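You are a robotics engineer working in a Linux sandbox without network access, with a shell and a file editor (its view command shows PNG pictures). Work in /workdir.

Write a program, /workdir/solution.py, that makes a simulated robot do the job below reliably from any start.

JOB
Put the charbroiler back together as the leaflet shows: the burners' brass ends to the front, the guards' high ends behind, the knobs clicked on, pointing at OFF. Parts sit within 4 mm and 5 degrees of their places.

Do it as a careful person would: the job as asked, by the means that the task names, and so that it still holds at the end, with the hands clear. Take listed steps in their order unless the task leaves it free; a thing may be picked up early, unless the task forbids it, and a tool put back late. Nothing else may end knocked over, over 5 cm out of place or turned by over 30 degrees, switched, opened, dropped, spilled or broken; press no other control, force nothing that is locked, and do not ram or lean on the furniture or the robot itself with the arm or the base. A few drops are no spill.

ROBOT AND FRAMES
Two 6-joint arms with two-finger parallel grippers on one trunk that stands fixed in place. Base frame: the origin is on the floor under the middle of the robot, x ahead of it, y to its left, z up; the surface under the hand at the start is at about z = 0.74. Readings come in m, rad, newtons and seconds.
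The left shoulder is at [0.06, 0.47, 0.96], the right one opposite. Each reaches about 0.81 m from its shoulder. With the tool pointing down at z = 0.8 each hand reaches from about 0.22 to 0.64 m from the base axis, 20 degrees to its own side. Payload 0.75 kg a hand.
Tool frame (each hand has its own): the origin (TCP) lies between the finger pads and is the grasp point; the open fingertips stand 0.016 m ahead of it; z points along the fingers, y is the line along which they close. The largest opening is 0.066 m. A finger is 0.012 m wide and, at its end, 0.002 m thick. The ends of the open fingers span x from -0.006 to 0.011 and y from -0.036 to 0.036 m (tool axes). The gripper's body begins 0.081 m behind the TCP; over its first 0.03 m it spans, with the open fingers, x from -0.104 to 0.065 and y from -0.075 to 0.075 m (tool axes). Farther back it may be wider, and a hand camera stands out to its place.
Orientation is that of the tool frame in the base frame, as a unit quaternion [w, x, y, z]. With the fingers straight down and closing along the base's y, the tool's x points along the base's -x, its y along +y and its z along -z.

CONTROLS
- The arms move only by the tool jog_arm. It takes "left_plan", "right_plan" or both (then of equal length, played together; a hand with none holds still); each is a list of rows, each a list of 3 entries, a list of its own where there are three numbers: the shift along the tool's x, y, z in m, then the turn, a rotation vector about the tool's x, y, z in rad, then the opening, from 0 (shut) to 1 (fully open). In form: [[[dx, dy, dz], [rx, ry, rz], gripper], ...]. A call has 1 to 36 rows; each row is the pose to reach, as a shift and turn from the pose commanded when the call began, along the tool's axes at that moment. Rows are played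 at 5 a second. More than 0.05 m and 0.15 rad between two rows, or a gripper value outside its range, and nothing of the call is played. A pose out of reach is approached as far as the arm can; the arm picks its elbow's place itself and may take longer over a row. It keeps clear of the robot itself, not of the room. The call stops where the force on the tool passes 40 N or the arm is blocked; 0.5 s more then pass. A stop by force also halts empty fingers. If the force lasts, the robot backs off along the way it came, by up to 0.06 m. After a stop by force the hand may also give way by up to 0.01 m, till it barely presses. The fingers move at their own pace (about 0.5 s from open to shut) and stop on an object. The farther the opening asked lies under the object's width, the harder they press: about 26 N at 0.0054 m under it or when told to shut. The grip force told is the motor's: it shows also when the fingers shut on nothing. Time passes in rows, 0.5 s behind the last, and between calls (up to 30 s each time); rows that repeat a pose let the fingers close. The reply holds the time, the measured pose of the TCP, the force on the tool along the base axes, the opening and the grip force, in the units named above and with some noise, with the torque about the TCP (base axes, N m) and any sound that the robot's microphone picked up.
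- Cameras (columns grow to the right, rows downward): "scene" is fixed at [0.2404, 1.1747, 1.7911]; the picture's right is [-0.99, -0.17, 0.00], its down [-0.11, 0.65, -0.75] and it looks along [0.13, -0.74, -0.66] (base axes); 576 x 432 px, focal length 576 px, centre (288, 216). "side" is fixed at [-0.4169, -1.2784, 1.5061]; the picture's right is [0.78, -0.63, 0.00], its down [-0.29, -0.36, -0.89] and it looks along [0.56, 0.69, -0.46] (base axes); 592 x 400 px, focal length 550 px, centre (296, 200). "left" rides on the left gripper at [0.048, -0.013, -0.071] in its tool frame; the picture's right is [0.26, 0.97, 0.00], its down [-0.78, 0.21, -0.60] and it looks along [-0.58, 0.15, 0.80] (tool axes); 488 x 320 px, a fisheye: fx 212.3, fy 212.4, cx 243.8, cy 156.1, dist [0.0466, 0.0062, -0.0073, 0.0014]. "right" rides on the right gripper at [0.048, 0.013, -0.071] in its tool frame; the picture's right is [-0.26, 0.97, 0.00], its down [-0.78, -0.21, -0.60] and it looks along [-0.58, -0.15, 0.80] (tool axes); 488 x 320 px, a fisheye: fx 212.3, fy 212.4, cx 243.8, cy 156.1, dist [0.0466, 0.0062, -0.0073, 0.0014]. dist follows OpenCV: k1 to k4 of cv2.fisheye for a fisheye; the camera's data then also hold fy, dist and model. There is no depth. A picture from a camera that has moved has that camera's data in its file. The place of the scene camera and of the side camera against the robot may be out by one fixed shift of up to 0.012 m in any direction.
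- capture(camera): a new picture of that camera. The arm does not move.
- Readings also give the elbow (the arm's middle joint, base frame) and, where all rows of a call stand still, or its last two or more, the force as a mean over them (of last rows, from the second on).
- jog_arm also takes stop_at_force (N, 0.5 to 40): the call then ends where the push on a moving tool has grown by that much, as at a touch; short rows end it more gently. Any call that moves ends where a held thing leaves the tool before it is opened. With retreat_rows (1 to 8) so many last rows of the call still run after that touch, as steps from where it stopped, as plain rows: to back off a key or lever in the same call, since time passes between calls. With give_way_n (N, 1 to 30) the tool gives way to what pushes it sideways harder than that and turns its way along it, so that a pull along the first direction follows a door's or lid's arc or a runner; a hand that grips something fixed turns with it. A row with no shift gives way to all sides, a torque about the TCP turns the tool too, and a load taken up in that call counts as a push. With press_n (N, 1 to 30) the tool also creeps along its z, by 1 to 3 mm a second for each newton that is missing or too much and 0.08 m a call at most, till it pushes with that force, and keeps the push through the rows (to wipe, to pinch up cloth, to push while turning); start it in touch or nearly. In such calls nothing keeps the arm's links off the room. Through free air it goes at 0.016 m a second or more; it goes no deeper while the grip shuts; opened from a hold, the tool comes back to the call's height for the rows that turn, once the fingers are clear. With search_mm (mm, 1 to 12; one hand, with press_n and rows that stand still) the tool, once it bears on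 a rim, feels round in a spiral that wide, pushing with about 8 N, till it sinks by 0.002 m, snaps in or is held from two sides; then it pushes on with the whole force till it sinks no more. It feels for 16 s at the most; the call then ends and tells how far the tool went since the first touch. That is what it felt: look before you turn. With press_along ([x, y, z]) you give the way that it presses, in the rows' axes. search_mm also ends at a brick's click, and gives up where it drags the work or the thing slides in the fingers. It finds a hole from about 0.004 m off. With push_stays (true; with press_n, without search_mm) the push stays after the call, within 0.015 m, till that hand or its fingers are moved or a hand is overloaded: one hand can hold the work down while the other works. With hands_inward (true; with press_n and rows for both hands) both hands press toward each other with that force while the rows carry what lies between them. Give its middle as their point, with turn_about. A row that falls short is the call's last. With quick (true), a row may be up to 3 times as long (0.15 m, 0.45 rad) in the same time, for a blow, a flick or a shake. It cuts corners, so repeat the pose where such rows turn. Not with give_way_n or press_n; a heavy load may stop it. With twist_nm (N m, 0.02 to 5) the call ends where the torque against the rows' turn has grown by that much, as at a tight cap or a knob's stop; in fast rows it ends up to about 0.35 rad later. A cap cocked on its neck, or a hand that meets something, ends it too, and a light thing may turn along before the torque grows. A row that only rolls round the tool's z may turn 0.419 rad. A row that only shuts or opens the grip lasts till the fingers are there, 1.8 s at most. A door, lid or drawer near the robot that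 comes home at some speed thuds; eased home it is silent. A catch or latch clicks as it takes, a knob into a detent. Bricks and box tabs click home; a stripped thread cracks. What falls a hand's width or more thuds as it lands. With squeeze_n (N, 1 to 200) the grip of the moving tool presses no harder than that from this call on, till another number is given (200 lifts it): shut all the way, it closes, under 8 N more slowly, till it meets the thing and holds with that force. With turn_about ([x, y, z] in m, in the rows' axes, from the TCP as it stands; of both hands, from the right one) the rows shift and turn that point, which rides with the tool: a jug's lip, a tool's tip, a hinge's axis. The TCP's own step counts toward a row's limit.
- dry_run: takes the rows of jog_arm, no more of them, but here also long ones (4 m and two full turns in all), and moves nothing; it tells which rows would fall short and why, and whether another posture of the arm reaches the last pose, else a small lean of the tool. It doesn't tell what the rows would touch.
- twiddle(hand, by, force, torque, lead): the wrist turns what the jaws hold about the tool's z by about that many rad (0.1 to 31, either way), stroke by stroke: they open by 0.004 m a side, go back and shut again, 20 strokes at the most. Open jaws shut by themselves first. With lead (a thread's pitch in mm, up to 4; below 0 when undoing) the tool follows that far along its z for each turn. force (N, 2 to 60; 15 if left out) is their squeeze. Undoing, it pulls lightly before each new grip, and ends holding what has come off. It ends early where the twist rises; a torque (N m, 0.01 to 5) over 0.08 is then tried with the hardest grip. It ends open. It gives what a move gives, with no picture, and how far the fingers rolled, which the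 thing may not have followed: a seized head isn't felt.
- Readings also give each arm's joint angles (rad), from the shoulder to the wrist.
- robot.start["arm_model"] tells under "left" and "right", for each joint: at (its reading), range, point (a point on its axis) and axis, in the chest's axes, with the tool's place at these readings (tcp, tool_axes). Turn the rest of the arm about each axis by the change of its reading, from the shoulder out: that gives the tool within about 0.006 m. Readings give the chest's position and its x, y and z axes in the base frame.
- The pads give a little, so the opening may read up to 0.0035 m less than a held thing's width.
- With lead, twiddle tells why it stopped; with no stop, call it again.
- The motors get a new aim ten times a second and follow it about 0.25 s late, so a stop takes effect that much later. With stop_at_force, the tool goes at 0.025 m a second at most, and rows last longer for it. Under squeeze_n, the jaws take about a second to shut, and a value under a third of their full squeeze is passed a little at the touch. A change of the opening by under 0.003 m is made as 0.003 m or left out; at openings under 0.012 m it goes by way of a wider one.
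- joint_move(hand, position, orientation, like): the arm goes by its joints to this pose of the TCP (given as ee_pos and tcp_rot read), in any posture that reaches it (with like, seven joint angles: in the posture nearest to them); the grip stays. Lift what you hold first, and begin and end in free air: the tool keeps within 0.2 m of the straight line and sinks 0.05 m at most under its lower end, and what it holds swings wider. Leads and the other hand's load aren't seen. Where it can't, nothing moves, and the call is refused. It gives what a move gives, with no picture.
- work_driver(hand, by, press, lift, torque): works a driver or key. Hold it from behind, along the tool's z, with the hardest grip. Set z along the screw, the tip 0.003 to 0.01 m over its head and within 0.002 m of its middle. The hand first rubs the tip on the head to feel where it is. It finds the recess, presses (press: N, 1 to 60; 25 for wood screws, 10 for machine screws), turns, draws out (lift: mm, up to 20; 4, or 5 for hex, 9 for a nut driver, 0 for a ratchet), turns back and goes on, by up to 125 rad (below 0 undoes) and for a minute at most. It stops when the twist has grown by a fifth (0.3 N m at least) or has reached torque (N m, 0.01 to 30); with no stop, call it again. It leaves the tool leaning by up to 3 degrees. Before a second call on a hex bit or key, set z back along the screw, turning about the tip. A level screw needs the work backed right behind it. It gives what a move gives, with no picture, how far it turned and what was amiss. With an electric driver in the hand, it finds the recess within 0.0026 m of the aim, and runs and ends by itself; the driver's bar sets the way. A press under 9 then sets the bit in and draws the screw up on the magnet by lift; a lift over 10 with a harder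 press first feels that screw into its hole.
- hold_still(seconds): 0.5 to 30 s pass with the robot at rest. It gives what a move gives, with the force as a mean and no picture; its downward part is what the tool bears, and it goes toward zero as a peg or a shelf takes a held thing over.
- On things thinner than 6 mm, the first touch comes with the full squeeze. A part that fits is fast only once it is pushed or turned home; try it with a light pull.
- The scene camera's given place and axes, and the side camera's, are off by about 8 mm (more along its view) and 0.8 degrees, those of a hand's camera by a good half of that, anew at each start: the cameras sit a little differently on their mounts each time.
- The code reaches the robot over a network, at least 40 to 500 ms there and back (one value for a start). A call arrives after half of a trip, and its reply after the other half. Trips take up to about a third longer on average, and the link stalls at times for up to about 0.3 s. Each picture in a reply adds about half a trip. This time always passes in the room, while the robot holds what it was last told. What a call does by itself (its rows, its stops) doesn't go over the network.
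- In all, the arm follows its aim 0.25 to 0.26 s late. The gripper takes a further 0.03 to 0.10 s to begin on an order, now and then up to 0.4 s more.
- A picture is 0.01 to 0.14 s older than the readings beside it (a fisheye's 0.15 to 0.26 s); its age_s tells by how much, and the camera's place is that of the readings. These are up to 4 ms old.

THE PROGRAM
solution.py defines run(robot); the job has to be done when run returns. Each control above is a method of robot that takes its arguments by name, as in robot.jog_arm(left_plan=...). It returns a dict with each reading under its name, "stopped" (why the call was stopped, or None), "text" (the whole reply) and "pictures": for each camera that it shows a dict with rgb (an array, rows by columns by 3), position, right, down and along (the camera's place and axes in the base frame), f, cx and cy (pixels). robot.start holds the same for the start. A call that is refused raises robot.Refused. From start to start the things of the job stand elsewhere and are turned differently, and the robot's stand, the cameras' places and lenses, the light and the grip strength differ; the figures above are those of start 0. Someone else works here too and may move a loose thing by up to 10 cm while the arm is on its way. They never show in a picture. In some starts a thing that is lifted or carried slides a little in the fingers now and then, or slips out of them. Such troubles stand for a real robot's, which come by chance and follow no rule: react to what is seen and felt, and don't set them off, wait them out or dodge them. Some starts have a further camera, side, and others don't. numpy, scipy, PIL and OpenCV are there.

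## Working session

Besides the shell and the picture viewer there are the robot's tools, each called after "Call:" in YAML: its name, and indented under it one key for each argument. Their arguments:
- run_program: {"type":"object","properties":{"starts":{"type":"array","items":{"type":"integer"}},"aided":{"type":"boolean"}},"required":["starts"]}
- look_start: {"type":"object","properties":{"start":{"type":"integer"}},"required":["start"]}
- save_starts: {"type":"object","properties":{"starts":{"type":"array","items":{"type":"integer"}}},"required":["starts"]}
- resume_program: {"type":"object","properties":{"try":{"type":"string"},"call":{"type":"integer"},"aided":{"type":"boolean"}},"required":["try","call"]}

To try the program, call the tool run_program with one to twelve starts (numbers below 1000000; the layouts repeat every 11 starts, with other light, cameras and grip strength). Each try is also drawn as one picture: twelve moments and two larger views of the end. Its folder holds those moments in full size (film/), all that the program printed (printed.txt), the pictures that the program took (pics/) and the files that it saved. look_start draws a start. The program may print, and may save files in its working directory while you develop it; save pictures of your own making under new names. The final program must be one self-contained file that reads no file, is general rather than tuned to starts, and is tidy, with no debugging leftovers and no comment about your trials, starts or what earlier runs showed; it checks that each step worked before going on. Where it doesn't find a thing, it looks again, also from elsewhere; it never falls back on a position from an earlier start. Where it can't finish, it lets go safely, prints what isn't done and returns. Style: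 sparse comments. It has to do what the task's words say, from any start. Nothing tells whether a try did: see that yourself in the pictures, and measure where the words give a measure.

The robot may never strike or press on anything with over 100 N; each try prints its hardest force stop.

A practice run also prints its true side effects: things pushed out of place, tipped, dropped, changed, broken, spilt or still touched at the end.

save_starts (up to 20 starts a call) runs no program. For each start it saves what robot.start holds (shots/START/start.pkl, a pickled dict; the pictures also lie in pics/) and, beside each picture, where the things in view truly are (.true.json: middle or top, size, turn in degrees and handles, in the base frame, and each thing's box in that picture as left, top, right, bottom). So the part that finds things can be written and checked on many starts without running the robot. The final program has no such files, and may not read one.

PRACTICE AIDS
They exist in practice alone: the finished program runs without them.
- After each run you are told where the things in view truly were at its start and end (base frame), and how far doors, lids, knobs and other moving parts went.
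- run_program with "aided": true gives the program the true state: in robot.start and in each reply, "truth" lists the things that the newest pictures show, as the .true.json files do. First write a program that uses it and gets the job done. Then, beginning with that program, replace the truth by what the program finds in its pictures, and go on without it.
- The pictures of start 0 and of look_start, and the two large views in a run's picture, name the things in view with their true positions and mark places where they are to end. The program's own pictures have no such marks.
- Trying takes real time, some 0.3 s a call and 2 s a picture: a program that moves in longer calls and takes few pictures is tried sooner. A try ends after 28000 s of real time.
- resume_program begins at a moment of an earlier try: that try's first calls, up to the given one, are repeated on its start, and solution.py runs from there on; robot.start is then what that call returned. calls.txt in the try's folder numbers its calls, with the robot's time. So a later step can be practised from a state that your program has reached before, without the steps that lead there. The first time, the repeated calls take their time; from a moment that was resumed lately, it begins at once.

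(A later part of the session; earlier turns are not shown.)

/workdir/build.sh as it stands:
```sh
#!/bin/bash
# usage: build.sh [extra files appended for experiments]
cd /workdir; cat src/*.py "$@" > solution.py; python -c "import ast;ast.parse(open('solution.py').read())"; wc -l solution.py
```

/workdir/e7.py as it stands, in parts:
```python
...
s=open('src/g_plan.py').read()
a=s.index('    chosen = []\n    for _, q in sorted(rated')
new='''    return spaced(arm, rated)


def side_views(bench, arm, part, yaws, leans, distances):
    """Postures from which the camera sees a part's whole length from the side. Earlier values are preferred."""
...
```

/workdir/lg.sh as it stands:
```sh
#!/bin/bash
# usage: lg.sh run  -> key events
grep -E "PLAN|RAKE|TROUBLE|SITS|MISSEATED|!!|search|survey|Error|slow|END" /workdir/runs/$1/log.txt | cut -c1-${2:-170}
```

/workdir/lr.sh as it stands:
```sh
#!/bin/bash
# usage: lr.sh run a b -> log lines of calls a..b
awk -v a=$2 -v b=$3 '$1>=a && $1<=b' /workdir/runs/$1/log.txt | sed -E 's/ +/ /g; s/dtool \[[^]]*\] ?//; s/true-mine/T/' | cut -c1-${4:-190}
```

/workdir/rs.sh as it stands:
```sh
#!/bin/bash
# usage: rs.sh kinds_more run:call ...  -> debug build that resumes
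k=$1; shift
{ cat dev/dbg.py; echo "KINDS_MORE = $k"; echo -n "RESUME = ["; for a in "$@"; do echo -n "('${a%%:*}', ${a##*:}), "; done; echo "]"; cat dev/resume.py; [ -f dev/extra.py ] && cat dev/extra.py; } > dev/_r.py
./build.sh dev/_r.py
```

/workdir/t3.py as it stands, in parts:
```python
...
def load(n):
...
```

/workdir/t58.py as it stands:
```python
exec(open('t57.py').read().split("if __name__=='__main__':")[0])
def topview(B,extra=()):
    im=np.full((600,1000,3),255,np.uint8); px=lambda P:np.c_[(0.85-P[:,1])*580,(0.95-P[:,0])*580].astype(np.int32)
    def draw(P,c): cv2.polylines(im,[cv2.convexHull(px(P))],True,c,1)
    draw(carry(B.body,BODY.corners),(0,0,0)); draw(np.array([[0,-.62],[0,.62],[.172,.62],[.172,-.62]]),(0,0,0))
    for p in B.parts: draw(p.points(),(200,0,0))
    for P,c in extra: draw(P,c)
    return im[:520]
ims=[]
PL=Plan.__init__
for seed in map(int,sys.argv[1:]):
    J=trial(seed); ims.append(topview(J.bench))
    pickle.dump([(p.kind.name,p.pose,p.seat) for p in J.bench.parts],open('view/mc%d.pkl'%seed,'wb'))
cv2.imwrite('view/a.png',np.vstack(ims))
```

```bash
cd /workdir && ./lr.sh 039_start63 46 52 | grep -v creep | cut -c1-200; grep -n -B6 "TROUBLE a radiant" runs/039_start64/log.txt | grep -v creep | cut -c1-200; ./lr.sh 039_start65 618 648 | cut -c1-200
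```

```text
 48 search 17 found; missing {} 
 48 survey {} body [564.8 30.4] 0.02 cpu 73
 48 W [ 4.6 0. 0. 0. 0. -0. ] rms 0.9 true body [569.5 30. ] -0.02
 48 PLAN burner [381. 346. 740.] cost 4.6 1.7s seat 1 l p-22 r20 o-12 w24 t0 z0 op3.5 h50 | l p-22 r20 o-12 w24 t0 z6 op5.0 h40
 51 look body n0 s0.00 
 51 measure burner True n232 s0.65 d [28.7 8.4 0. 0. 0. -0.2] T [-0.8 -1.2 0. ] yaw 0.6
 51 TROUBLE a burner is not where it was seen
131- 194 look body n730 s0.46 dtool [ 0.1  0.2 -0.1 -0.  -0.   0.1]
132- 194 measure radiant True n274 s0.88 d [ 0.4 -1.7  0.9  0.   0.  -0.1] true-mine [ 1.2 -0.  -1. ] yaw 0.1
133- 194 SITS radiant [ 0.4 -1.7  0.   0.   0.  -0.1] true-mine [ 1.2 -0.  -0. ] yaw 0.1
134- 194 PLAN radiant [558. 388. 740.] cost 4.6 2.0s seat 0 l p0 r0 o0 w52 t0 z0 op6.9 h50 | l p0 r0 o0 w52 t0 z0 op5.0 h50 | r p-32 r0 o-1 w52 t0 z0 op5.0 h50 | r p-32 r0 o-1 w52 t-7 z3 op2.5 h45
135- 198 look body n0 s0.00 dtool [0. 0. 0. 0. 0. 0.]
136- 198 measure radiant True n215 s0.84 d [-16.1   1.3   0.    0.    0.   -0.2] true-mine [ 0.4 -1.5 -0.4] yaw -0.1
137: 198 TROUBLE a radiant is not where it was seen
 619 creep err [-0.7 0.8 -0.3] [0.8 0.1 0.4]
 620 fingers 0.0 -> 42.3 F33 moved [-0.1 0.7 0.1 -0.1 -0.2 0.1]
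 621 creep err [-1.7 2.3 -2.1] [0.4 0.4 0.9]
 622 creep err [-1.5 0.5 -1.4] [-0.6 0.5 0.2]
 623 look body n26 s0.79 | load s0.25/12 d[ 0.3 -0.3 -0.3 0.1 -0.2 -0.2] T [-0.6 0.1 -0.1] yaw -0.3
 623 PLAN grate [ 572. -429. 790.] cost 0.4 0.1s seat 4 r p40 r-0 o1 w41 t0 z0 op5.0 h26
 626 look body n356 s0.55 | load s0.41/3 d[-0.3 1. 0.3 -0.3 -0. 0.4] | x1.5 y3.3,1.3 z22.9,25.2 T [-0.6 0.4 0.7] yaw -0.4
 628 creep err [-0.7 1. -0.7] [-0.5 0. -0.1]
 629 look body n345 s0.57 | load s0.42/3 d[-0. 0. -0.1 -0.1 -0.4 -0.1] | x4.9 y-0.2,-0.0 z20.0,21.7 T [-0.1 -1.2 -0.1] yaw 0.1
 630 creep err [ 1.7 -0.1 5. ] [ 0.5 -1. 0.3]
 631 creep err [-2.4 0.3 1.4] [-0.1 -0.1 -0.1]
 632 creep err [-0.5 -0.7 -1. ] [-0.2 0.1 -0.4]
 633 creep err [-0.5 -0.7 3.5] [-0.2 0.1 -0.4]
 634 look body n325 s0.52 | load s0.41/3 d[-0.2 -0.1 0.4 0.3 0.5 0.2] | x-1.6 y1.7,0.5 z7.0,5.3 T [ 0.3 -1.6 0.6] yaw -0.6
 638 creep err [ 1.5 -1.1 3.2] [-0.3 -0.4 -0.3]
 639 creep err [ 1.4 -1.2 6.2] [-0.3 -0.4 -0.3]
 641 creep err [ 1.3 -0.5 1.5] [ 0. -0. -0.3]
 642 creep err [-0. -0.8 0.6] [ 0.2 0.1 -0.1]
 644 look body n675 s0.50 
 644 measure grate True n1186 s0.51 d [-1.2 -2.2 6.7 -7.5 -0.7 -0.5] T [0.1 0.2 0.1] yaw -0.5
 646 look body n590 s0.64 
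 646 measure grate True n726 s0.77 d [-0.8 -3.3 6.6 -8.9 -0.6 -0.6] T [-0.4 1. 0.3] yaw -0.3
 646 MISSEATED grate [-0.8 -3.3 6.6 -8.9 -0.6 -0.6] T [-0.4 1. 0.3] yaw -0.3
 646 PLAN grate [524. -23. 862.] cost 2.5 0.1s seat 4 r p40 r0 o0 w41 t0 z0 op5.0 h50 | r p40 r0 o0 w41 t0 z0 op5.0 h26
```

```bash
cd /workdir && (ROUTE=1 OMP_NUM_THREADS=1 timeout 570 python3 t57.py 1000 1500 > o1.txt 2>&1 & OMP_NUM_THREADS=1 timeout 570 python3 t57.py 1500 2000 grate > o2.txt 2>&1; wait; cat o1.txt o2.txt | cut -c1-4 | sort | uniq -c; grep -h "^FAIL\|ROUTE\|rror" o1.txt o2.txt | cut -c1-260)
```

```text
      2 FAIL
    225 OK  
FAIL 1030 9 radiant [703. 254.] [ 20. -74.] ra1 ra5R ra2 <100T7> * rainf rainf 9s no radiant can be taken; 
FAIL 1035 3 radiant [721. 222.] [ 24. -94.] ra2 ra4R ra1 <120T7> * rainf rainf 12s no radiant can be taken; 
```

```bash
cd /workdir && python3 t58.py 1030 1035 && python3 - <<'EOF'
import cv2
im=cv2.imread('/workdir/view/a.png'); cv2.imwrite('/workdir/view/a.png',cv2.resize(im,None,fx=.7,fy=.7,interpolation=cv2.INTER_AREA))
EOF
```

```text
FAIL 1030 9 radiant [703. 254.] [ 20. -74.] ra1 ra5R ra2 <100T7> * rainf rainf 7s no radiant can be taken; 
FAIL 1035 3 radiant [721. 222.] [ 24. -94.] ra2 ra4R ra1 <120T7> * rainf rainf 10s no radiant can be taken; 
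```

View /workdir/view/a.png

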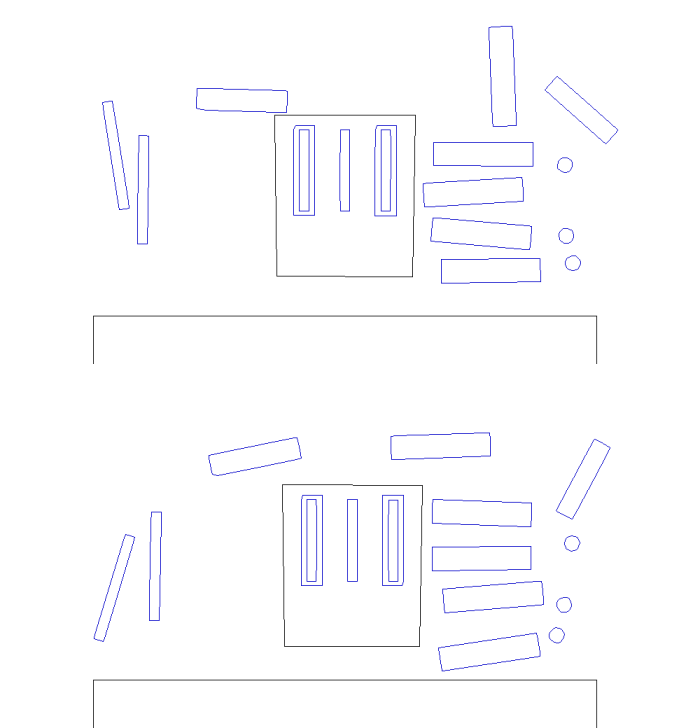

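```bash
cd /workdir && ./rs.sh 1 039_start64:552
```

```text
2439 solution.py
```

Call:
resume_program:
  try: "039_start64"
  call: 552
  aided: true

```text
start 64: the program ran to its end; ended at 1558 s after 63 calls; force stops 0; side effects: none; picture: runs/040_start64/film.png
truly, at the start (base frame, m): tube burner middle [0.259, 0.4, 0.752], turned 13.0 degrees; flame radiant middle [0.48, 0.339, 0.753], turned -1.0 degrees; tube burner middle [0.335, 0.333, 0.752], turned 2.0 degrees; flame radiant middle [0.556, 0.37, 0.753], turned -3.0 degrees; tube burner middle [0.4, 0.347, 0.752], turned -2.0 degrees; flame radiant middle [0.671, 0.358, 0.753], turned -3.0 degrees; cast iron grate middle [0.274, -0.329, 0.752], turned 1.0 degrees; cast iron grate middle [0.365, -0.306, 0.752], turned -5.0 degrees; cast iron grate middle [0.466, -0.286, 0.752], turned 4.0 degrees; cast iron grate middle [0.56, -0.31, 0.752], turned 0.0 degrees; cast iron grate middle [0.752, -0.357, 0.752], turned -88.0 degrees; splash guard middle [0.471, 0.527, 0.781], turned -91.0 degrees; splash guard middle [0.556, 0.594, 0.781], turned -81.0 degrees; grease trough middle [0.671, -0.553, 0.76], turned -131.0 degrees; gas knob middle [0.293, -0.532, 0.755], turned -43.0 degrees; gas knob middle [0.361, -0.515, 0.755], turned -108.0 degrees
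truly, at the end (base frame, m): tube burner middle [0.52, 0.031, 0.802], turned -90.0 degrees; flame radiant middle [0.521, 0.128, 0.835], turned -90.0 degrees; tube burner middle [0.519, 0.131, 0.802], turned -90.0 degrees; flame radiant middle [0.521, -0.069, 0.835], turned -90.0 degrees; tube burner middle [0.519, -0.07, 0.802], turned -90.0 degrees; flame radiant middle [0.519, 0.03, 0.835], turned 90.0 degrees; cast iron grate middle [0.521, 0.029, 0.868], turned 90.0 degrees; cast iron grate middle [0.521, -0.091, 0.868], turned 90.0 degrees; cast iron grate middle [0.521, 0.15, 0.868], turned 90.0 degrees; cast iron grate middle [0.521, -0.03, 0.868], turned -90.0 degrees; cast iron grate middle [0.52, 0.09, 0.868], turned 90.0 degrees; splash guard middle [0.471, 0.527, 0.781], turned -91.0 degrees; splash guard middle [0.556, 0.594, 0.781], turned -81.0 degrees; grease trough middle [0.671, -0.553, 0.76], turned -131.0 degrees; gas knob middle [0.293, -0.532, 0.755], turned -43.0 degrees; gas knob middle [0.361, -0.515, 0.755], turned -108.0 degrees
seated 335000 calls 63 sim 1557 cpu 17
```

```bash
cd /workdir && ./lg.sh 040_start64 | head; ./build.sh dev/dbg.py
```

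```text
   0 PLAN grate [ 213. -355.  740.] cost inf 0.1s seat None 
   0 RAKE grate (array([ 34.1, -82.4,  45. ]), 0.026000000000000002, True, 'roll 0') [16, 13, 13, 13, 13, 13]
  12 PLAN grate [ 294. -320.  740.] cost 4.3 0.2s seat 4 r p16 r0 o0 w41 t0 z0 op5.0 h50 | r p16 r0 o0 w41 t0 z0 op5.0 h50 | l p-40 r0 o0 w41 t0 z0 op5.0 h50 | l p-40 r0 
  23 PLAN grate [ 294. -320.  790.] cost 4.1 0.3s seat 4 r p17 r-1 o0 w41 t0 z0 op5.0 h50 | l p-40 r0 o0 w41 t0 z0 op5.0 h50 | l p-40 r0 o0 w41 t0 z0 op5.0 h26
  32 PLAN grate [326.  31. 820.] cost 1.7 0.3s seat 4 l p-40 r0 o0 w41 t0 z0 op5.0 h50 | l p-40 r0 o0 w41 t0 z0 op5.0 h26
  46 PLAN grate [326.  31. 869.] cost 0.3 0.1s seat 4 l p-39 r-0 o1 w41 t0 z0 op5.0 h26
  63 SITS grate [-0.1  1.3  0.   0.   0.   0.2] true-mine [-1.5 -1.1  0.7] yaw -0.2
  63 END sim 1557 s cpu 17 s
2413 solution.py
```

Call:
run_program:
  starts: [69,70,71,72,73,74,75,76]
  aided: true

```text
start 69: the program ran to its end; ended at 1815 s after 885 calls; force stops 0; side effects: none; picture: runs/041_start69/film.png
truly, at the start (base frame, m): tube burner middle [0.25, 0.279, 0.752], turned 4.0 degrees; flame radiant middle [0.479, 0.31, 0.753], turned -4.0 degrees; tube burner middle [0.338, 0.29, 0.752], turned 7.0 degrees; flame radiant middle [0.562, 0.313, 0.753], turned 3.0 degrees; tube burner middle [0.4, 0.328, 0.752], turned -5.0 degrees; flame radiant middle [0.7, 0.314, 0.753], turned -170.0 degrees; cast iron grate middle [0.246, -0.357, 0.752], turned 9.0 degrees; cast iron grate middle [0.382, -0.367, 0.752], turned 5.0 degrees; cast iron grate middle [0.475, -0.338, 0.752], turned 1.0 degrees; cast iron grate middle [0.586, -0.339, 0.752], turned -2.0 degrees; cast iron grate middle [0.75, -0.237, 0.752],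 turned -178.0 degrees; splash guard middle [0.456, 0.466, 0.781], turned -92.0 degrees; splash guard middle [0.403, 0.566, 0.781], turned -107.0 degrees; grease trough middle [0.67, -0.588, 0.76], turned -28.0 degrees; gas knob middle [0.287, -0.523, 0.755], turned 56.0 degrees; gas knob middle [0.362, -0.54, 0.755], turned -63.0 degrees
truly, at the end (base frame, m): tube burner middle [0.519, -0.02, 0.802], turned -90.0 degrees; flame radiant middle [0.52, 0.079, 0.835], turned -90.0 degrees; tube burner middle [0.519, -0.119, 0.802], turned -90.0 degrees; flame radiant middle [0.521, -0.119, 0.835], turned 90.0 degrees; tube burner middle [0.519, 0.079, 0.802], turned -90.0 degrees; flame radiant middle [0.519, -0.019, 0.835], turned -90.0 degrees; cast iron grate middle [0.521, -0.14, 0.868], turned 90.0 degrees; cast iron grate middle [0.52, 0.099, 0.868], turned -90.0 degrees; cast iron grate middle [0.52, -0.08, 0.868], turned -90.0 degrees; cast iron grate middle [0.52, 0.039, 0.868], turned 90.0 degrees; cast iron grate middle [0.521, -0.021, 0.868], turned 90.0 degrees; splash guard middle [0.521, 0.139, 0.927], turned -90.0 degrees; splash guard middle [0.521, -0.179, 0.927], turned -90.0 degrees; grease trough middle [0.353, -0.021, 0.82], turned 90.0 degrees; gas knob middle [0.288, 0.08, 0.836], turned -92.0 degrees; gas knob middle [0.288, -0.12, 0.836], turned -90.0 degrees
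all parts are in place
seated 335213 calls 885 sim 1815 cpu 189

start 70: the program ran to its end; ended at 3085 s after 1354 calls; force stops 0; side effects: none; picture: runs/041_start70/film.png
truly, at the start (base frame, m): tube burner middle [0.266, 0.234, 0.752], turned -9.0 degrees; flame radiant middle [0.516, 0.248, 0.753], turned -2.0 degrees; tube burner middle [0.35, 0.264, 0.752], turned -10.0 degrees; flame radiant middle [0.609, 0.263, 0.753], turned -2.0 degrees; tube burner middle [0.435, 0.287, 0.752], turned 6.0 degrees; flame radiant middle [0.684, 0.277, 0.753], turned 3.0 degrees; cast iron grate middle [0.319, -0.398, 0.752], turned -14.0 degrees; cast iron grate middle [0.436, -0.408, 0.752], turned -5.0 degrees; cast iron grate middle [0.525, -0.411, 0.752], turned 0.0 degrees; cast iron grate middle [0.607, -0.384, 0.752], turned -3.0 degrees; cast iron grate middle [0.771, -0.473, 0.752], turned 153.0 degrees; splash guard middle [0.516, 0.425, 0.781], turned -93.0 degrees; splash guard middle [0.523, 0.554, 0.781], turned -98.0 degrees; grease trough middle [0.442, -0.672, 0.76], turned -166.0 degrees; gas knob middle [0.325, -0.561, 0.755], turned -91.0 degrees; gas knob middle [0.412, -0.587, 0.755], turned 176.0 degrees
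truly, at the end (base frame, m): tube burner middle [0.57, -0.07, 0.802], turned -90.0 degrees; flame radiant middle [0.57, -0.169, 0.835], turned -90.0 degrees; tube burner middle [0.57, -0.169, 0.802], turned -90.0 degrees; flame radiant middle [0.569, 0.03, 0.835], turned 90.0 degrees; tube burner middle [0.569, 0.029, 0.802], turned -90.0 degrees; flame radiant middle [0.57, -0.069, 0.835], turned -90.0 degrees; cast iron grate middle [0.57, 0.051, 0.868], turned -90.0 degrees; cast iron grate middle [0.571, -0.19, 0.868], turned 90.0 degrees; cast iron grate middle [0.571, -0.07, 0.868], turned -90.0 degrees; cast iron grate middle [0.571, -0.13, 0.868], turned -90.0 degrees; cast iron grate middle [0.571, -0.009, 0.868], turned 90.0 degrees; splash guard middle [0.571, -0.229, 0.927], turned -90.0 degrees; splash guard middle [0.572, 0.089, 0.927], turned -90.0 degrees; grease trough middle [0.403, -0.072, 0.82], turned -90.0 degrees; gas knob middle [0.338, -0.17, 0.836], turned -90.0 degrees; gas knob middle [0.338, 0.03, 0.836], turned -90.0 degrees
the right arm was stopped
the fingers did not get down beside a guard
a guard is not where it was seen
a trough is not where it was seen
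a trough is not where it was seen
a trough is not where it was seen
a trough does not hang right in the fingers
all parts are in place
seated 335213 calls 1354 sim 3085 cpu 327

start 71: the program ran to its end; ended at 1850 s after 826 calls; force stops 0; side effects: none; picture: runs/041_start71/film.png
truly, at the start (base frame, m): tube burner middle [0.264, 0.413, 0.752], turned 11.0 degrees; flame radiant middle [0.47, 0.36, 0.753], turned 0.0 degrees; tube burner middle [0.337, 0.391, 0.752], turned -1.0 degrees; flame radiant middle [0.563, 0.355, 0.753], turned -1.0 degrees; tube burner middle [0.39, 0.333, 0.752], turned 7.0 degrees; flame radiant middle [0.658, 0.344, 0.753], turned -2.0 degrees; cast iron grate middle [0.258, -0.324, 0.752], turned -14.0 degrees; cast iron grate middle [0.378, -0.315, 0.752], turned 4.0 degrees; cast iron grate middle [0.474, -0.302, 0.752], turned -1.0 degrees; cast iron grate middle [0.555, -0.303, 0.752], turned 3.0 degrees; cast iron grate middle [0.697, -0.304, 0.752], turned 21.0 degrees; splash guard middle [0.457, 0.551, 0.781], turned -103.0 degrees; splash guard middle [0.439, 0.67, 0.781], turned -100.0 degrees; grease trough middle [0.698, -0.546, 0.76], turned 89.0 degrees; gas knob middle [0.334, -0.548, 0.755], turned -69.0 degrees; gas knob middle [0.397, -0.505, 0.755], turned -80.0 degrees
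truly, at the end (base frame, m): tube burner middle [0.519, -0.069, 0.802], turned -90.0 degrees; flame radiant middle [0.52, 0.129, 0.835], turned -90.0 degrees; tube burner middle [0.519, 0.03, 0.802], turned -90.0 degrees; flame radiant middle [0.521, -0.069, 0.835], turned -90.0 degrees; tube burner middle [0.519, 0.13, 0.802], turned -90.0 degrees; flame radiant middle [0.519, 0.03, 0.835], turned 91.0 degrees; cast iron grate middle [0.521, -0.09, 0.868], turned 90.0 degrees; cast iron grate middle [0.52, 0.151, 0.868], turned -90.0 degrees; cast iron grate middle [0.521, -0.03, 0.868], turned -90.0 degrees; cast iron grate middle [0.52, 0.09, 0.868], turned 90.0 degrees; cast iron grate middle [0.521, 0.03, 0.868], turned 90.0 degrees; splash guard middle [0.521, 0.189, 0.927], turned -90.0 degrees; splash guard middle [0.312, 0.03, 0.861], turned 0.0 degrees; grease trough middle [0.698, -0.546, 0.76], turned 89.0 degrees; gas knob middle [0.334, -0.548, 0.755], turned -69.0 degrees; gas knob middle [0.397, -0.505, 0.755], turned -80.0 degrees
a guard slipped out of the fingers
a guard is not where it was seen
a guard may lie unseen on the charbroiler
not done: guards, troughs, knobs
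seated 335100 calls 826 sim 1850 cpu 234

start 72: the program ran to its end; ended at 1771 s after 883 calls; force stops 0; side effects: none; picture: runs/041_start72/film.png
truly, at the start (base frame, m): tube burner middle [0.263, 0.283, 0.752], turned 171.0 degrees; flame radiant middle [0.473, 0.283, 0.753], turned -1.0 degrees; tube burner middle [0.343, 0.322, 0.752], turned -2.0 degrees; flame radiant middle [0.548, 0.3, 0.753], turned -2.0 degrees; tube burner middle [0.405, 0.297, 0.752], turned 6.0 degrees; flame radiant middle [0.652, 0.382, 0.753], turned 12.0 degrees; cast iron grate middle [0.236, -0.345, 0.752], turned -1.0 degrees; cast iron grate middle [0.36, -0.356, 0.752], turned 8.0 degrees; cast iron grate middle [0.472, -0.344, 0.752], turned -7.0 degrees; cast iron grate middle [0.699, -0.322, 0.752], turned 93.0 degrees; cast iron grate middle [0.697, -0.423, 0.752], turned 97.0 degrees; splash guard middle [0.418, 0.48, 0.781], turned -93.0 degrees; splash guard middle [0.426, 0.543, 0.781], turned -89.0 degrees; grease trough middle [0.609, -0.603, 0.76], turned -15.0 degrees; gas knob middle [0.244, -0.509, 0.755], turned -144.0 degrees; gas knob middle [0.38, -0.572, 0.755], turned 119.0 degrees
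truly, at the end (base frame, m): tube burner middle [0.52, -0.021, 0.802], turned -90.0 degrees; flame radiant middle [0.521, 0.078, 0.835], turned 90.0 degrees; tube burner middle [0.519, -0.119, 0.802], turned -90.0 degrees; flame radiant middle [0.521, -0.12, 0.835], turned -90.0 degrees; tube burner middle [0.52, 0.078, 0.802], turned -90.0 degrees; flame radiant middle [0.521, -0.02, 0.835], turned 90.0 degrees; cast iron grate middle [0.521, -0.141, 0.868], turned 90.0 degrees; cast iron grate middle [0.521, 0.1, 0.868], turned -90.0 degrees; cast iron grate middle [0.521, -0.081, 0.868], turned -90.0 degrees; cast iron grate middle [0.521, -0.02, 0.868], turned 90.0 degrees; cast iron grate middle [0.521, 0.04, 0.868], turned -90.0 degrees; splash guard middle [0.52, 0.139, 0.927], turned -90.0 degrees; splash guard middle [0.521, -0.179, 0.927], turned -90.0 degrees; grease trough middle [0.353, -0.022, 0.82], turned 90.0 degrees; gas knob middle [0.288, 0.08, 0.836], turned -90.0 degrees; gas knob middle [0.288, -0.12, 0.836], turned -91.0 degrees
a radiant is not where it was seen
all parts are in place
seated 335213 calls 883 sim 1771 cpu 215

start 73: the program ran to its end; ended at 2208 s after 1016 calls; force stops 0; side effects: none; picture: runs/041_start73/film.png
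truly, at the start (base frame, m): tube burner middle [0.243, 0.202, 0.752], turned -1.0 degrees; flame radiant middle [0.525, 0.209, 0.753], turned 3.0 degrees; tube burner middle [0.397, 0.243, 0.752], turned 0.0 degrees; flame radiant middle [0.611, 0.183, 0.753], turned 5.0 degrees; tube burner middle [0.448, 0.224, 0.752], turned -5.0 degrees; flame radiant middle [0.702, 0.22, 0.753], turned -1.0 degrees; cast iron grate middle [0.33, -0.451, 0.752], turned 11.0 degrees; cast iron grate middle [0.432, -0.432, 0.752], turned 2.0 degrees; cast iron grate middle [0.514, -0.468, 0.752], turned -2.0 degrees; cast iron grate middle [0.62, -0.445, 0.752], turned -4.0 degrees; cast iron grate middle [0.769, -0.457, 0.752], turned -9.0 degrees; splash guard middle [0.568, 0.373, 0.781], turned -84.0 degrees; splash guard middle [0.467, 0.457, 0.781], turned -85.0 degrees; grease trough middle [0.588, -0.708, 0.76], turned -94.0 degrees; gas knob middle [0.283, -0.617, 0.755], turned 109.0 degrees; gas knob middle [0.423, -0.627, 0.755], turned -123.0 degrees
truly, at the end (base frame, m): flame radiant middle [0.57, -0.219, 0.835], turned -90.0 degrees; tube burner middle [0.569, -0.22, 0.802], turned -90.0 degrees; tube burner middle [0.57, -0.021, 0.802], turned -90.0 degrees; flame radiant middle [0.57, -0.12, 0.835], turned -90.0 degrees; cast iron grate middle [0.57, -0.242, 0.868], turned -90.0 degrees; cast iron grate middle [0.571, 0.001, 0.868], turned -90.0 degrees; cast iron grate middle [0.571, -0.18, 0.868], turned -90.0 degrees; cast iron grate middle [0.57, -0.058, 0.868], turned -90.0 degrees; cast iron grate middle [0.57, -0.119, 0.868], turned -90.0 degrees; splash guard middle [0.571, 0.039, 0.927], turned -90.0 degrees; splash guard middle [0.571,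 -0.279, 0.927], turned -90.0 degrees; grease trough middle [0.404, -0.119, 0.82], turned -90.0 degrees; gas knob middle [0.338, -0.22, 0.836], turned -90.0 degrees; gas knob middle [0.338, -0.12, 0.836], turned -90.0 degrees; gas knob middle [0.338, -0.02, 0.836], turned -90.0 degrees
the right arm was stopped
a guard caught on its wall
all parts are in place
seated 335213 calls 1016 sim 2208 cpu 225

start 74: the program ran to its end; ended at 2388 s after 935 calls; force stops 0; side effects: none; picture: runs/041_start74/film.png
truly, at the start (base frame, m): tube burner middle [0.307, 0.322, 0.752], turned 2.0 degrees; flame radiant middle [0.522, 0.364, 0.753], turned -5.0 degrees; tube burner middle [0.387, 0.345, 0.752], turned -4.0 degrees; flame radiant middle [0.604, 0.335, 0.753], turned 3.0 degrees; tube burner middle [0.45, 0.371, 0.752], turned 3.0 degrees; flame radiant middle [0.699, 0.343, 0.753], turned 6.0 degrees; cast iron grate middle [0.281, -0.293, 0.752], turned 164.0 degrees; cast iron grate middle [0.414, -0.3, 0.752], turned -3.0 degrees; cast iron grate middle [0.511, -0.307, 0.752], turned -5.0 degrees; cast iron grate middle [0.641, -0.29, 0.752], turned -164.0 degrees; cast iron grate middle [0.769, -0.313, 0.752], turned 9.0 degrees; splash guard middle [0.528, 0.516, 0.781], turned -90.0 degrees; splash guard middle [0.544, 0.64, 0.781], turned -130.0 degrees; grease trough middle [0.654, -0.486, 0.76], turned 176.0 degrees; gas knob middle [0.364, -0.475, 0.755], turned -72.0 degrees; gas knob middle [0.494, -0.55, 0.755], turned -112.0 degrees
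truly, at the end (base frame, m): tube burner middle [0.571, 0.129, 0.802], turned -90.0 degrees; tube burner middle [0.569, -0.071, 0.802], turned -90.0 degrees; flame radiant middle [0.57, 0.13, 0.835], turned 90.0 degrees; flame radiant middle [0.57, 0.031, 0.835], turned 90.0 degrees; cast iron grate middle [0.571, -0.09, 0.868], turned -90.0 degrees; cast iron grate middle [0.57, 0.149, 0.868], turned -90.0 degrees; cast iron grate middle [0.571, -0.031, 0.868], turned -90.0 degrees; cast iron grate middle [0.57, 0.091, 0.868], turned -90.0 degrees; cast iron grate middle [0.57, 0.03, 0.868], turned 90.0 degrees; splash guard middle [0.572, 0.189, 0.927], turned -90.0 degrees; splash guard middle [0.571, -0.129, 0.927], turned -90.0 degrees; grease trough middle [0.404, 0.03, 0.82], turned -90.0 degrees; gas knob middle [0.338, -0.07, 0.836], turned -90.0 degrees; gas knob middle [0.338, 0.03, 0.836], turned -90.0 degrees; gas knob middle [0.338, 0.13, 0.836], turned -90.0 degrees
a radiant is not where it was seen
all parts are in place
seated 335213 calls 935 sim 2387 cpu 219

start 75: the program ran to its end; ended at 529 s after 219 calls; force stops 1, the hardest at 40 N; side effects: none; picture: runs/041_start75/film.png
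truly, at the start (base frame, m): tube burner middle [0.259, 0.4, 0.752], turned 13.0 degrees; flame radiant middle [0.48, 0.339, 0.753], turned -1.0 degrees; tube burner middle [0.335, 0.333, 0.752], turned 2.0 degrees; flame radiant middle [0.556, 0.37, 0.753], turned -3.0 degrees; tube burner middle [0.4, 0.347, 0.752], turned -2.0 degrees; flame radiant middle [0.671, 0.358, 0.753], turned -3.0 degrees; cast iron grate middle [0.274, -0.329, 0.752], turned 1.0 degrees; cast iron grate middle [0.365, -0.306, 0.752], turned -5.0 degrees; cast iron grate middle [0.466, -0.286, 0.752], turned 4.0 degrees; cast iron grate middle [0.56, -0.31, 0.752], turned 0.0 degrees; cast iron grate middle [0.752, -0.357, 0.752], turned -88.0 degrees; splash guard middle [0.471, 0.527, 0.781], turned -91.0 degrees; splash guard middle [0.556, 0.594, 0.781], turned -81.0 degrees; grease trough middle [0.671, -0.553, 0.76], turned -131.0 degrees; gas knob middle [0.293, -0.532, 0.755], turned -43.0 degrees; gas knob middle [0.361, -0.515, 0.755], turned -108.0 degrees
truly, at the end (base frame, m): tube burner middle [0.243, 0.314, 0.752], turned 13.0 degrees; flame radiant middle [0.48, 0.339, 0.753], turned -1.0 degrees; tube burner middle [0.52, 0.129, 0.802], turned -90.0 degrees; flame radiant middle [0.556, 0.37, 0.753], turned -3.0 degrees; tube burner middle [0.52, -0.052, 0.815], turned -98.0 degrees; flame radiant middle [0.671, 0.358, 0.753], turned -3.0 degrees; cast iron grate middle [0.274, -0.329, 0.752], turned 1.0 degrees; cast iron grate middle [0.365, -0.306, 0.752], turned -5.0 degrees; cast iron grate middle [0.466, -0.286, 0.752], turned 4.0 degrees; cast iron grate middle [0.56, -0.31, 0.752], turned 0.0 degrees; cast iron grate middle [0.752, -0.357, 0.752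], turned -88.0 degrees; splash guard middle [0.471, 0.527, 0.781], turned -91.0 degrees; splash guard middle [0.556, 0.594, 0.781], turned -81.0 degrees; grease trough middle [0.671, -0.553, 0.76], turned -131.0 degrees; gas knob middle [0.293, -0.532, 0.755], turned -43.0 degrees; gas knob middle [0.361, -0.515, 0.755], turned -108.0 degrees
a burner is not where it was seen
the left arm was stopped
the left arm has no clear way
a burner is not where it was set down
a burner may lie unseen on the charbroiler
not done: burners, radiants, grates, guards, troughs, knobs
seated 100000 calls 219 sim 529 cpu 184

start 76: the program ran to its end; ended at 2087 s after 966 calls; force stops 0; side effects: none; picture: runs/041_start76/film.png
truly, at the start (base frame, m): tube burner middle [0.253, 0.328, 0.752], turned 21.0 degrees; flame radiant middle [0.476, 0.312, 0.753], turned -5.0 degrees; tube burner middle [0.33, 0.31, 0.752], turned 0.0 degrees; flame radiant middle [0.565, 0.293, 0.753], turned 4.0 degrees; tube burner middle [0.395, 0.317, 0.752], turned 9.0 degrees; flame radiant middle [0.661, 0.279, 0.753], turned 1.0 degrees; cast iron grate middle [0.231, -0.341, 0.752], turned 10.0 degrees; cast iron grate middle [0.361, -0.356, 0.752], turned 8.0 degrees; cast iron grate middle [0.483, -0.349, 0.752], turned -2.0 degrees; cast iron grate middle [0.56, -0.36, 0.752], turned 0.0 degrees; cast iron grate middle [0.745, -0.377, 0.752], turned 53.0 degrees; splash guard middle [0.384, 0.483, 0.781], turned -92.0 degrees; splash guard middle [0.501, 0.576, 0.781], turned -92.0 degrees; grease trough middle [0.528, -0.652, 0.76], turned -165.0 degrees; gas knob middle [0.297, -0.572, 0.755], turned -158.0 degrees; gas knob middle [0.384, -0.552,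 0.755], turned -92.0 degrees
truly, at the end (base frame, m): tube burner middle [0.519, -0.12, 0.802], turned -90.0 degrees; flame radiant middle [0.521, 0.079, 0.835], turned -90.0 degrees; tube burner middle [0.519, -0.02, 0.802], turned -90.0 degrees; flame radiant middle [0.52, -0.119, 0.835], turned -90.0 degrees; tube burner middle [0.521, 0.078, 0.802], turned -90.0 degrees; flame radiant middle [0.52, -0.019, 0.835], turned 90.0 degrees; cast iron grate middle [0.521, -0.141, 0.868], turned -90.0 degrees; cast iron grate middle [0.52, 0.101, 0.868], turned -90.0 degrees; cast iron grate middle [0.521, -0.081, 0.868], turned -90.0 degrees; cast iron grate middle [0.52, 0.041, 0.868], turned 90.0 degrees; cast iron grate middle [0.521, -0.018, 0.868], turned 90.0 degrees; splash guard middle [0.521, 0.139, 0.927], turned -90.0 degrees; splash guard middle [0.521, -0.179, 0.927], turned -90.0 degrees; grease trough middle [0.354, -0.021, 0.82], turned -90.0 degrees; gas knob middle [0.288, -0.02, 0.836], turned -90.0 degrees; gas knob middle [0.288, -0.12, 0.836], turned -90.0 degrees
the right arm was stopped
all parts are in place
seated 335213 calls 966 sim 2087 cpu 208
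```

```bash
cd /workdir; grep -n "TROUBLE" runs/041_start71/log.txt; ./lr.sh 041_start71 715 830 | grep -v "creep" | cut -c1-210 | tail -50
```

```text
552: 725 TROUBLE a guard slipped out of the fingers
566: 749 TROUBLE a guard is not where it was seen
 738 look body n677 s0.67 
 740 look body n640 s0.53 
 743 look body n693 s0.60 
 745 look body n645 s0.64 
 745 search 0 found; missing {'guard': 1} []
 745 search near [('guard', array([312., 27., 820.]), True, 'T [ 1.2 -1.5 0.4] yaw 0.4')]
 745 PLAN guard [312. 27. 820.] cost 0.8 0.1s seat 0 r p24 r0 o14 w2 t0 z0 op7.0 h50 | r p24 r0 o14 w2 t6 z1 op7.0 h39
 749 look body n526 s0.63 
 749 measure guard False n259 s0.35 d [0. 0. 0. 0. 0. 0.] T [ 1.2 -1.5 0.4] yaw 0.4
 749 TROUBLE a guard is not where it was seen
 753 look body n746 s0.60 
 755 look body n534 s0.61 
 758 look body n840 s0.69 
 760 look body n688 s0.66 
 762 look body n636 s0.53 
 765 look body n700 s0.64 
 767 look body n641 s0.63 
 767 search 0 found; missing {'guard': 1} []
 767 search near []
 771 look body n503 s0.63 
 773 look body n174 s0.66 
 775 look body n155 s0.79 
 777 look body n195 s0.55 
 779 look body n49 s0.88 
 781 look body n95 s0.68 
 783 look body n115 s0.66 
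 785 look body n122 s0.71 
 787 look body n0 s0.00 
 789 look body n134 s0.65 
 791 look body n0 s0.00 
 793 look body n185 s0.69 
 795 look body n344 s0.70 
 799 look body n410 s0.58 
 801 look body n538 s0.55 
 803 look body n241 s0.67 
 805 look body n162 s0.68 
 807 look body n232 s0.52 
 809 look body n28 s0.97 
 811 look body n78 s0.69 
 813 look body n98 s0.62 
 815 look body n109 s0.73 
 817 look body n0 s0.00 
 819 look body n230 s0.71 
 821 look body n0 s0.00 
 823 look body n236 s0.64 
 825 look body n289 s0.74 
 825 search 0 found; missing {'guard': 1} []
 825 search near []
 825 search 0 found; missing {'guard': 1} []
 826 END sim 1850 s cpu 234 s
```

```bash
cd /workdir && grep -n "TROUBLE" runs/041_start75/log.txt; ./lr.sh 041_start75 125 200 | cut -c1-250 | head -60
```

```text
7:  51 TROUBLE a burner is not where it was seen
74: 135 TROUBLE the left arm was stopped
79: 139 TROUBLE the left arm has no clear way
89: 144 TROUBLE a burner is not where it was set down
 125 creep err [-2.3 -1.5 0.1] [-0.6 -0.5 -0. ]
 126 creep err [-0.5 -0. 0.2] [ 0.2 -0. 0. ]
 127 creep err [-0.8 -1.6 -0.4] [ 0.2 -0.2 -0.2]
 128 look body n298 s0.72 | load s0.55/3 d[-0. -0.1 -0. -0.4 1.1 0.1] | x1.1 y-0.0,-2.9 z23.4,18.0 T [ 0.3 -0.5 0.4] yaw 0.8
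 131 creep err [ 0.2 -0.2 -1.2] [-0.4 0.4 -0.2]
 132 look body n316 s0.73 | load s0.55/3 d[ 0.1 0. -0.1 -0.2 0.3 -0.1] | x-0.3 y1.0,-1.4 z17.7,8.8 T [ 0.5 0.1 -0.1] yaw 0.7
 133 creep err [ 0.9 -0.6 4.5] [-0.5 0.5 -0.2]
 134 look body n303 s0.72 | load s0.59/3 d[ 0.1 -0.1 -0.1 0. -0.3 0.1] | x0.4 y0.7,-1.8 z8.7,0.8 T [ 0.8 -0.5 0.4] yaw 0.7
 135 !! jog_arm stopped in row 4 (left hand): the force on the tool passed its limit at 40 N (the readings are from after the stop); the commanded pose is now the measured one left joints al
 135 TROUBLE the left arm was stopped
 136 creep err [-8.5 3.3 -7.6] [ 9. 7.7 -0.1]
 136 PLAN burner [511. -44. 825.] cost 12.8 0.2s seat 0 l p-25 r-14 o-11 w24 t-15 z13 op5.0 h33
 139 look body n207 s0.61 | load s0.46/12 d[-0.1 -0.1 0.6 0.2 9.5 -0.3] | x-0.2 y-9.9,-25.3 z42.4,10.1 T [ 0.9 -0.4 0. ] yaw 2.5
 139 PLAN burner [522. -88. 829.] cost 20.7 1.7s seat 0 l p-34 r-14 o-12 w24 t0 z0 op7.0 h50 | r p-31 r-14 o1 w24 t0 z0 op3.5 h50 | r p-31 r-14 o1 w24 t-8 z2 op5.0 h45
 139 TROUBLE the left arm has no clear way
 140 creep err [ -1. 8.5 -12.8] [7.4 6. 0.8]
 140 PLAN burner [518. -54. 853.] cost inf 0.1s seat None 
 140 PLAN burner [518. -54. 853.] cost inf 0.1s seat None 
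 140 PLAN burner [518. -54. 853.] cost inf 0.1s seat None 
 140 PLAN burner [518. -54. 853.] cost inf 0.1s seat None 
 141 creep err [ 1.5 -1.8 12.8] [-0.6 -0.9 0.1]
 143 creep err [-1.6 1.2 -4.7] [ 0.7 0.1 -0.1]
 144 look body n655 s0.68 
 144 measure burner False n212 s0.20 d [0. 0. 0. 0. 0. 0.] T [ -0.3 1.8 -35.4] yaw -5.9
 144 TROUBLE a burner is not where it was set down
 145 creep err [1.6 1.5 0.6] [0.6 0.3 0.1]
 148 look body n1504 s0.57 
 150 look body n1682 s0.60 
 152 look body n1434 s0.60 
 154 look body n1331 s0.53 
 158 look body n1449 s0.57 
 160 look body n913 s0.63 
 162 look body n927 s0.58 
 162 search 0 found; missing {'burner': 1} []
 162 search near []
 165 look body n1254 s0.56 
 167 look body n980 s0.50 
 169 look body n582 s0.61 
 171 look body n641 s0.55 
 173 look body n343 s0.64 
 175 look body n59 s0.85 
 177 look body n120 s0.75 
 179 look body n166 s0.68 
 181 look body n143 s0.67 
 183 look body n0 s0.00 
 185 look body n384 s0.75 
 187 look body n0 s0.00 
 189 look body n431 s0.53 
 191 look body n648 s0.65 
 194 look body n977 s0.57 
 196 look body n396 s0.64 
 198 look body n270 s0.64 
 200 look body n171 s0.73 
```

```bash
cd /workdir && ./lr.sh 041_start75 95 135 | cut -c1-220 | head -44; sed -n '/^ 135 !!/p' runs/041_start75/log.txt | cut -c1-500; python3 - <<'EOF'
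import pickle,numpy as np
np.set_printoptions(precision=3,suppress=True,linewidth=200)
M=pickle.load(open('/workdir/runs/041_start75/moves.pkl','rb'))
for m in M:
    if 120<=m['n']<=141: print(m['n'],m['q'],'cmd',m['c'],'F',m['force'])
S=[s for s in pickle.load(open('/workdir/runs/041_start75/snaps.pkl','rb'))['snaps'] if s['why']=='halt'][0]
print(S['q0'],S['path'],S['arms'][0]['q'])
EOF
grep -E "^13[3-6] " runs/041_start75/calls.txt | cut -c1-200
```

```text
 95 creep err [ 0.4 -0. 0.8] [-0.1 0.1 0.1]
 97 creep err [-1. -0.4 -2.6] [ 0.1 0.5 -0.2]
 98 creep err [1.4 0.5 0.5] [ 0.1 -0.2 0.1]
 100 look body n791 s0.50 
 100 measure burner True n262 s0.50 d [ 1.6 -0.4 -1.5 -0.7 -0.8 -0.2] T [-0.8 -1.7 2.2] yaw 0.2
 100 SITS burner [ 1.6 -0.4 0. 0. 0. -0.2] T [-0.9 -1.6 0.7] yaw 0.2
 100 PLAN burner [402. 346. 740.] cost 7.6 2.6s seat 0 l p-23 r-14 o-11 w24 t0 z0 op5.0 h50 | l p-23 r-14 o-11 w24 t-15 z3 op3.5 h43
 104 look body n0 s0.00 
 104 measure burner True n221 s0.78 d [ 1. 1.7 0. 0. 0. -0.1] T [-0.8 -2.2 0. ] yaw -0.2
 105 creep err [-0.4 0.5 -1. ] [ 0.2 0.5 -0.2]
 106 look body n0 s0.00 
 106 measure burner True n218 s0.76 d [ 0.4 -0.1 0. 0. 0. 0.1] T [-1.2 -2. 0. ] yaw -0.3
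 107 creep err [ 0.5 -0.2 -0.3] [ 0. -0.3 -0.3]
 111 creep err [ 1.4 -0.4 1.3] [ 0.1 -0.3 0.1]
 112 fingers 0.0 -> 22.3 F33 moved [-0. 0.6 0.6 -0.1 -0.1 -0. ]
 113 creep err [ 0.5 -0.6 0.3] [0.7 0.5 0.1]
 114 creep err [0.4 0.8 0.3] [ 0.3 -0.2 0. ]
 115 look body n0 s0.00 | load s0.65/3 d[-0.3 -0. -0.2 0.2 0.1 -0. ] T [-1.3 -1.5 -0.2] yaw -0.2
 115 PLAN burner [401. 349. 790.] cost 5.8 0.2s seat 0 l p-24 r-14 o-11 w24 t-15 z3 op2.5 h43
 118 look body n278 s0.59 | load s0.53/12 d[1.1 0.2 2.7 0.1 1. 0. ] | x-3.2 y-1.3,-2.9 z37.8,34.0 T [0.7 0. 0.2] yaw 0.5
 120 creep err [-0.4 1. -3.5] [ 1.5 0.9 -0. ]
 121 look body n312 s0.61 | load s0.53/3 d[-0.1 0.1 0.1 -0.1 -0.1 0. ] | x-4.1 y1.2,0.6 z40.7,34.8 T [0.4 0.3 0.3] yaw 0.2
 122 creep err [ 0.3 0.1 -1.9] [1.3 0.8 0.1]
 123 look body n307 s0.57 | load s0.51/3 d[-0.1 0. 0.1 0. -0. 0.1] | x-3.5 y0.2,-0.3 z42.6,36.8 T [0.9 0.2 0.3] yaw 0.2
 124 creep err [-0.4 0.2 2.7] [ 0.7 0.7 -0. ]
 125 creep err [-2.3 -1.5 0.1] [-0.6 -0.5 -0. ]
 126 creep err [-0.5 -0. 0.2] [ 0.2 -0. 0. ]
 127 creep err [-0.8 -1.6 -0.4] [ 0.2 -0.2 -0.2]
 128 look body n298 s0.72 | load s0.55/3 d[-0. -0.1 -0. -0.4 1.1 0.1] | x1.1 y-0.0,-2.9 z23.4,18.0 T [ 0.3 -0.5 0.4] yaw 0.8
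 131 creep err [ 0.2 -0.2 -1.2] [-0.4 0.4 -0.2]
 132 look body n316 s0.73 | load s0.55/3 d[ 0.1 0. -0.1 -0.2 0.3 -0.1] | x-0.3 y1.0,-1.4 z17.7,8.8 T [ 0.5 0.1 -0.1] yaw 0.7
 133 creep err [ 0.9 -0.6 4.5] [-0.5 0.5 -0.2]
 134 look body n303 s0.72 | load s0.59/3 d[ 0.1 -0.1 -0.1 0. -0.3 0.1] | x0.4 y0.7,-1.8 z8.7,0.8 T [ 0.8 -0.5 0.4] yaw 0.7
 135 !! jog_arm stopped in row 4 (left hand): the force on the tool passed its limit at 40 N (the readings are from after the stop); the commanded pose is now the measured one left joints al
 135 TROUBLE the left arm was stopped
 135 !! jog_arm stopped in row 4 (left hand): the force on the tool passed its limit at 40 N (the readings are from after the stop); the commanded pose is now the measured one left joints allow a turn about the tool's z of: [4.014, -1.92] / stops so far: 1, the hardest at 40 N / stopped in row 4 (left hand): the force on the tool passed its limit at 40 N (the readings are from after the stop); the commanded pose is now the measured one
120 [-0.885  0.998  0.759  0.072  0.791 -0.983] cmd [-0.883  0.959  0.728  0.078  0.796 -0.982] F [-6.2, 6.8, -6.0]
122 [-0.885  0.998  0.754  0.07   0.792 -0.983] cmd [-0.883  0.959  0.726  0.068  0.793 -0.983] F [-4.9, 5.5, -5.5]
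124 [-0.885  0.996  0.795  0.068  0.744 -0.984] cmd [-0.883  0.959  0.795  0.071  0.726 -0.988] F [2.7, -3.9, -3.4]
125 [-0.877  0.995  0.82   0.066  0.691 -0.977] cmd [-0.87   0.959  0.814  0.071  0.681 -0.972] F [3.9, -7.0, -1.7]
126 [-0.878  1.01   0.783  0.07   0.728 -0.979] cmd [-0.874  0.996  0.759  0.071  0.725 -0.973] F [-15.4, 17.5, -0.7]
127 [-0.88   1.022  0.782  0.072  0.714 -0.979] cmd [-0.874  1.006  0.768  0.071  0.706 -0.973] F [-7.4, 8.9, 0.5]
129 [-0.877  1.021  0.81   0.068  0.689 -0.986] cmd [-0.874  0.983  0.799  0.071  0.685 -0.989] F [7.4, -9.0, -3.4]
130 [-0.876  1.021  0.81   0.063  0.686 -0.986] cmd [-0.874  0.983  0.791  0.058  0.677 -0.979] F [-1.7, 1.8, -3.5]
131 [-0.876  1.021  0.81   0.051  0.686 -0.972] cmd [-0.874  0.983  0.791  0.051  0.682 -0.974] F [-6.0, 6.1, -4.8]
133 [-0.875  1.038  0.806  0.049  0.672 -0.97 ] cmd [-0.874  1.028  0.791  0.054  0.659 -0.977] F [-12.5, 13.3, 1.6]
136 [-0.865  1.062  0.583  0.044  1.075 -0.951] cmd [-0.856  1.009  0.556  0.049  1.076 -0.954] F [-10.8, 11.1, -4.8]
138 [-0.898  1.066  0.644  0.091  0.794 -1.016] cmd [-0.883  1.026  0.625  0.106  0.782 -1.007] F [-7.7, 2.3, -3.6]
140 [-0.869  1.08   0.468  0.066  1.121 -0.97 ] cmd [-0.869  1.026  0.431  0.071  1.134 -0.97 ] F [3.9, -4.7, -6.7]
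141 [-0.872  1.071  0.539  0.077  1.04  -0.981] cmd [-0.872  1.026  0.547  0.074  1.023 -0.98 ] F [8.2, -9.5, -2.8]
[-0.875  1.038  0.806  0.049  0.672 -0.97 ] [array([-0.886,  1.057,  0.781,  0.079,  0.672, -0.999])] [-0.882  1.051  0.785  0.077  0.679 -1.004]
133 302.2 s jog_arm
134 302.3 s capture
135 304.2 s jog_arm
136 308.5 s jog_arm
```

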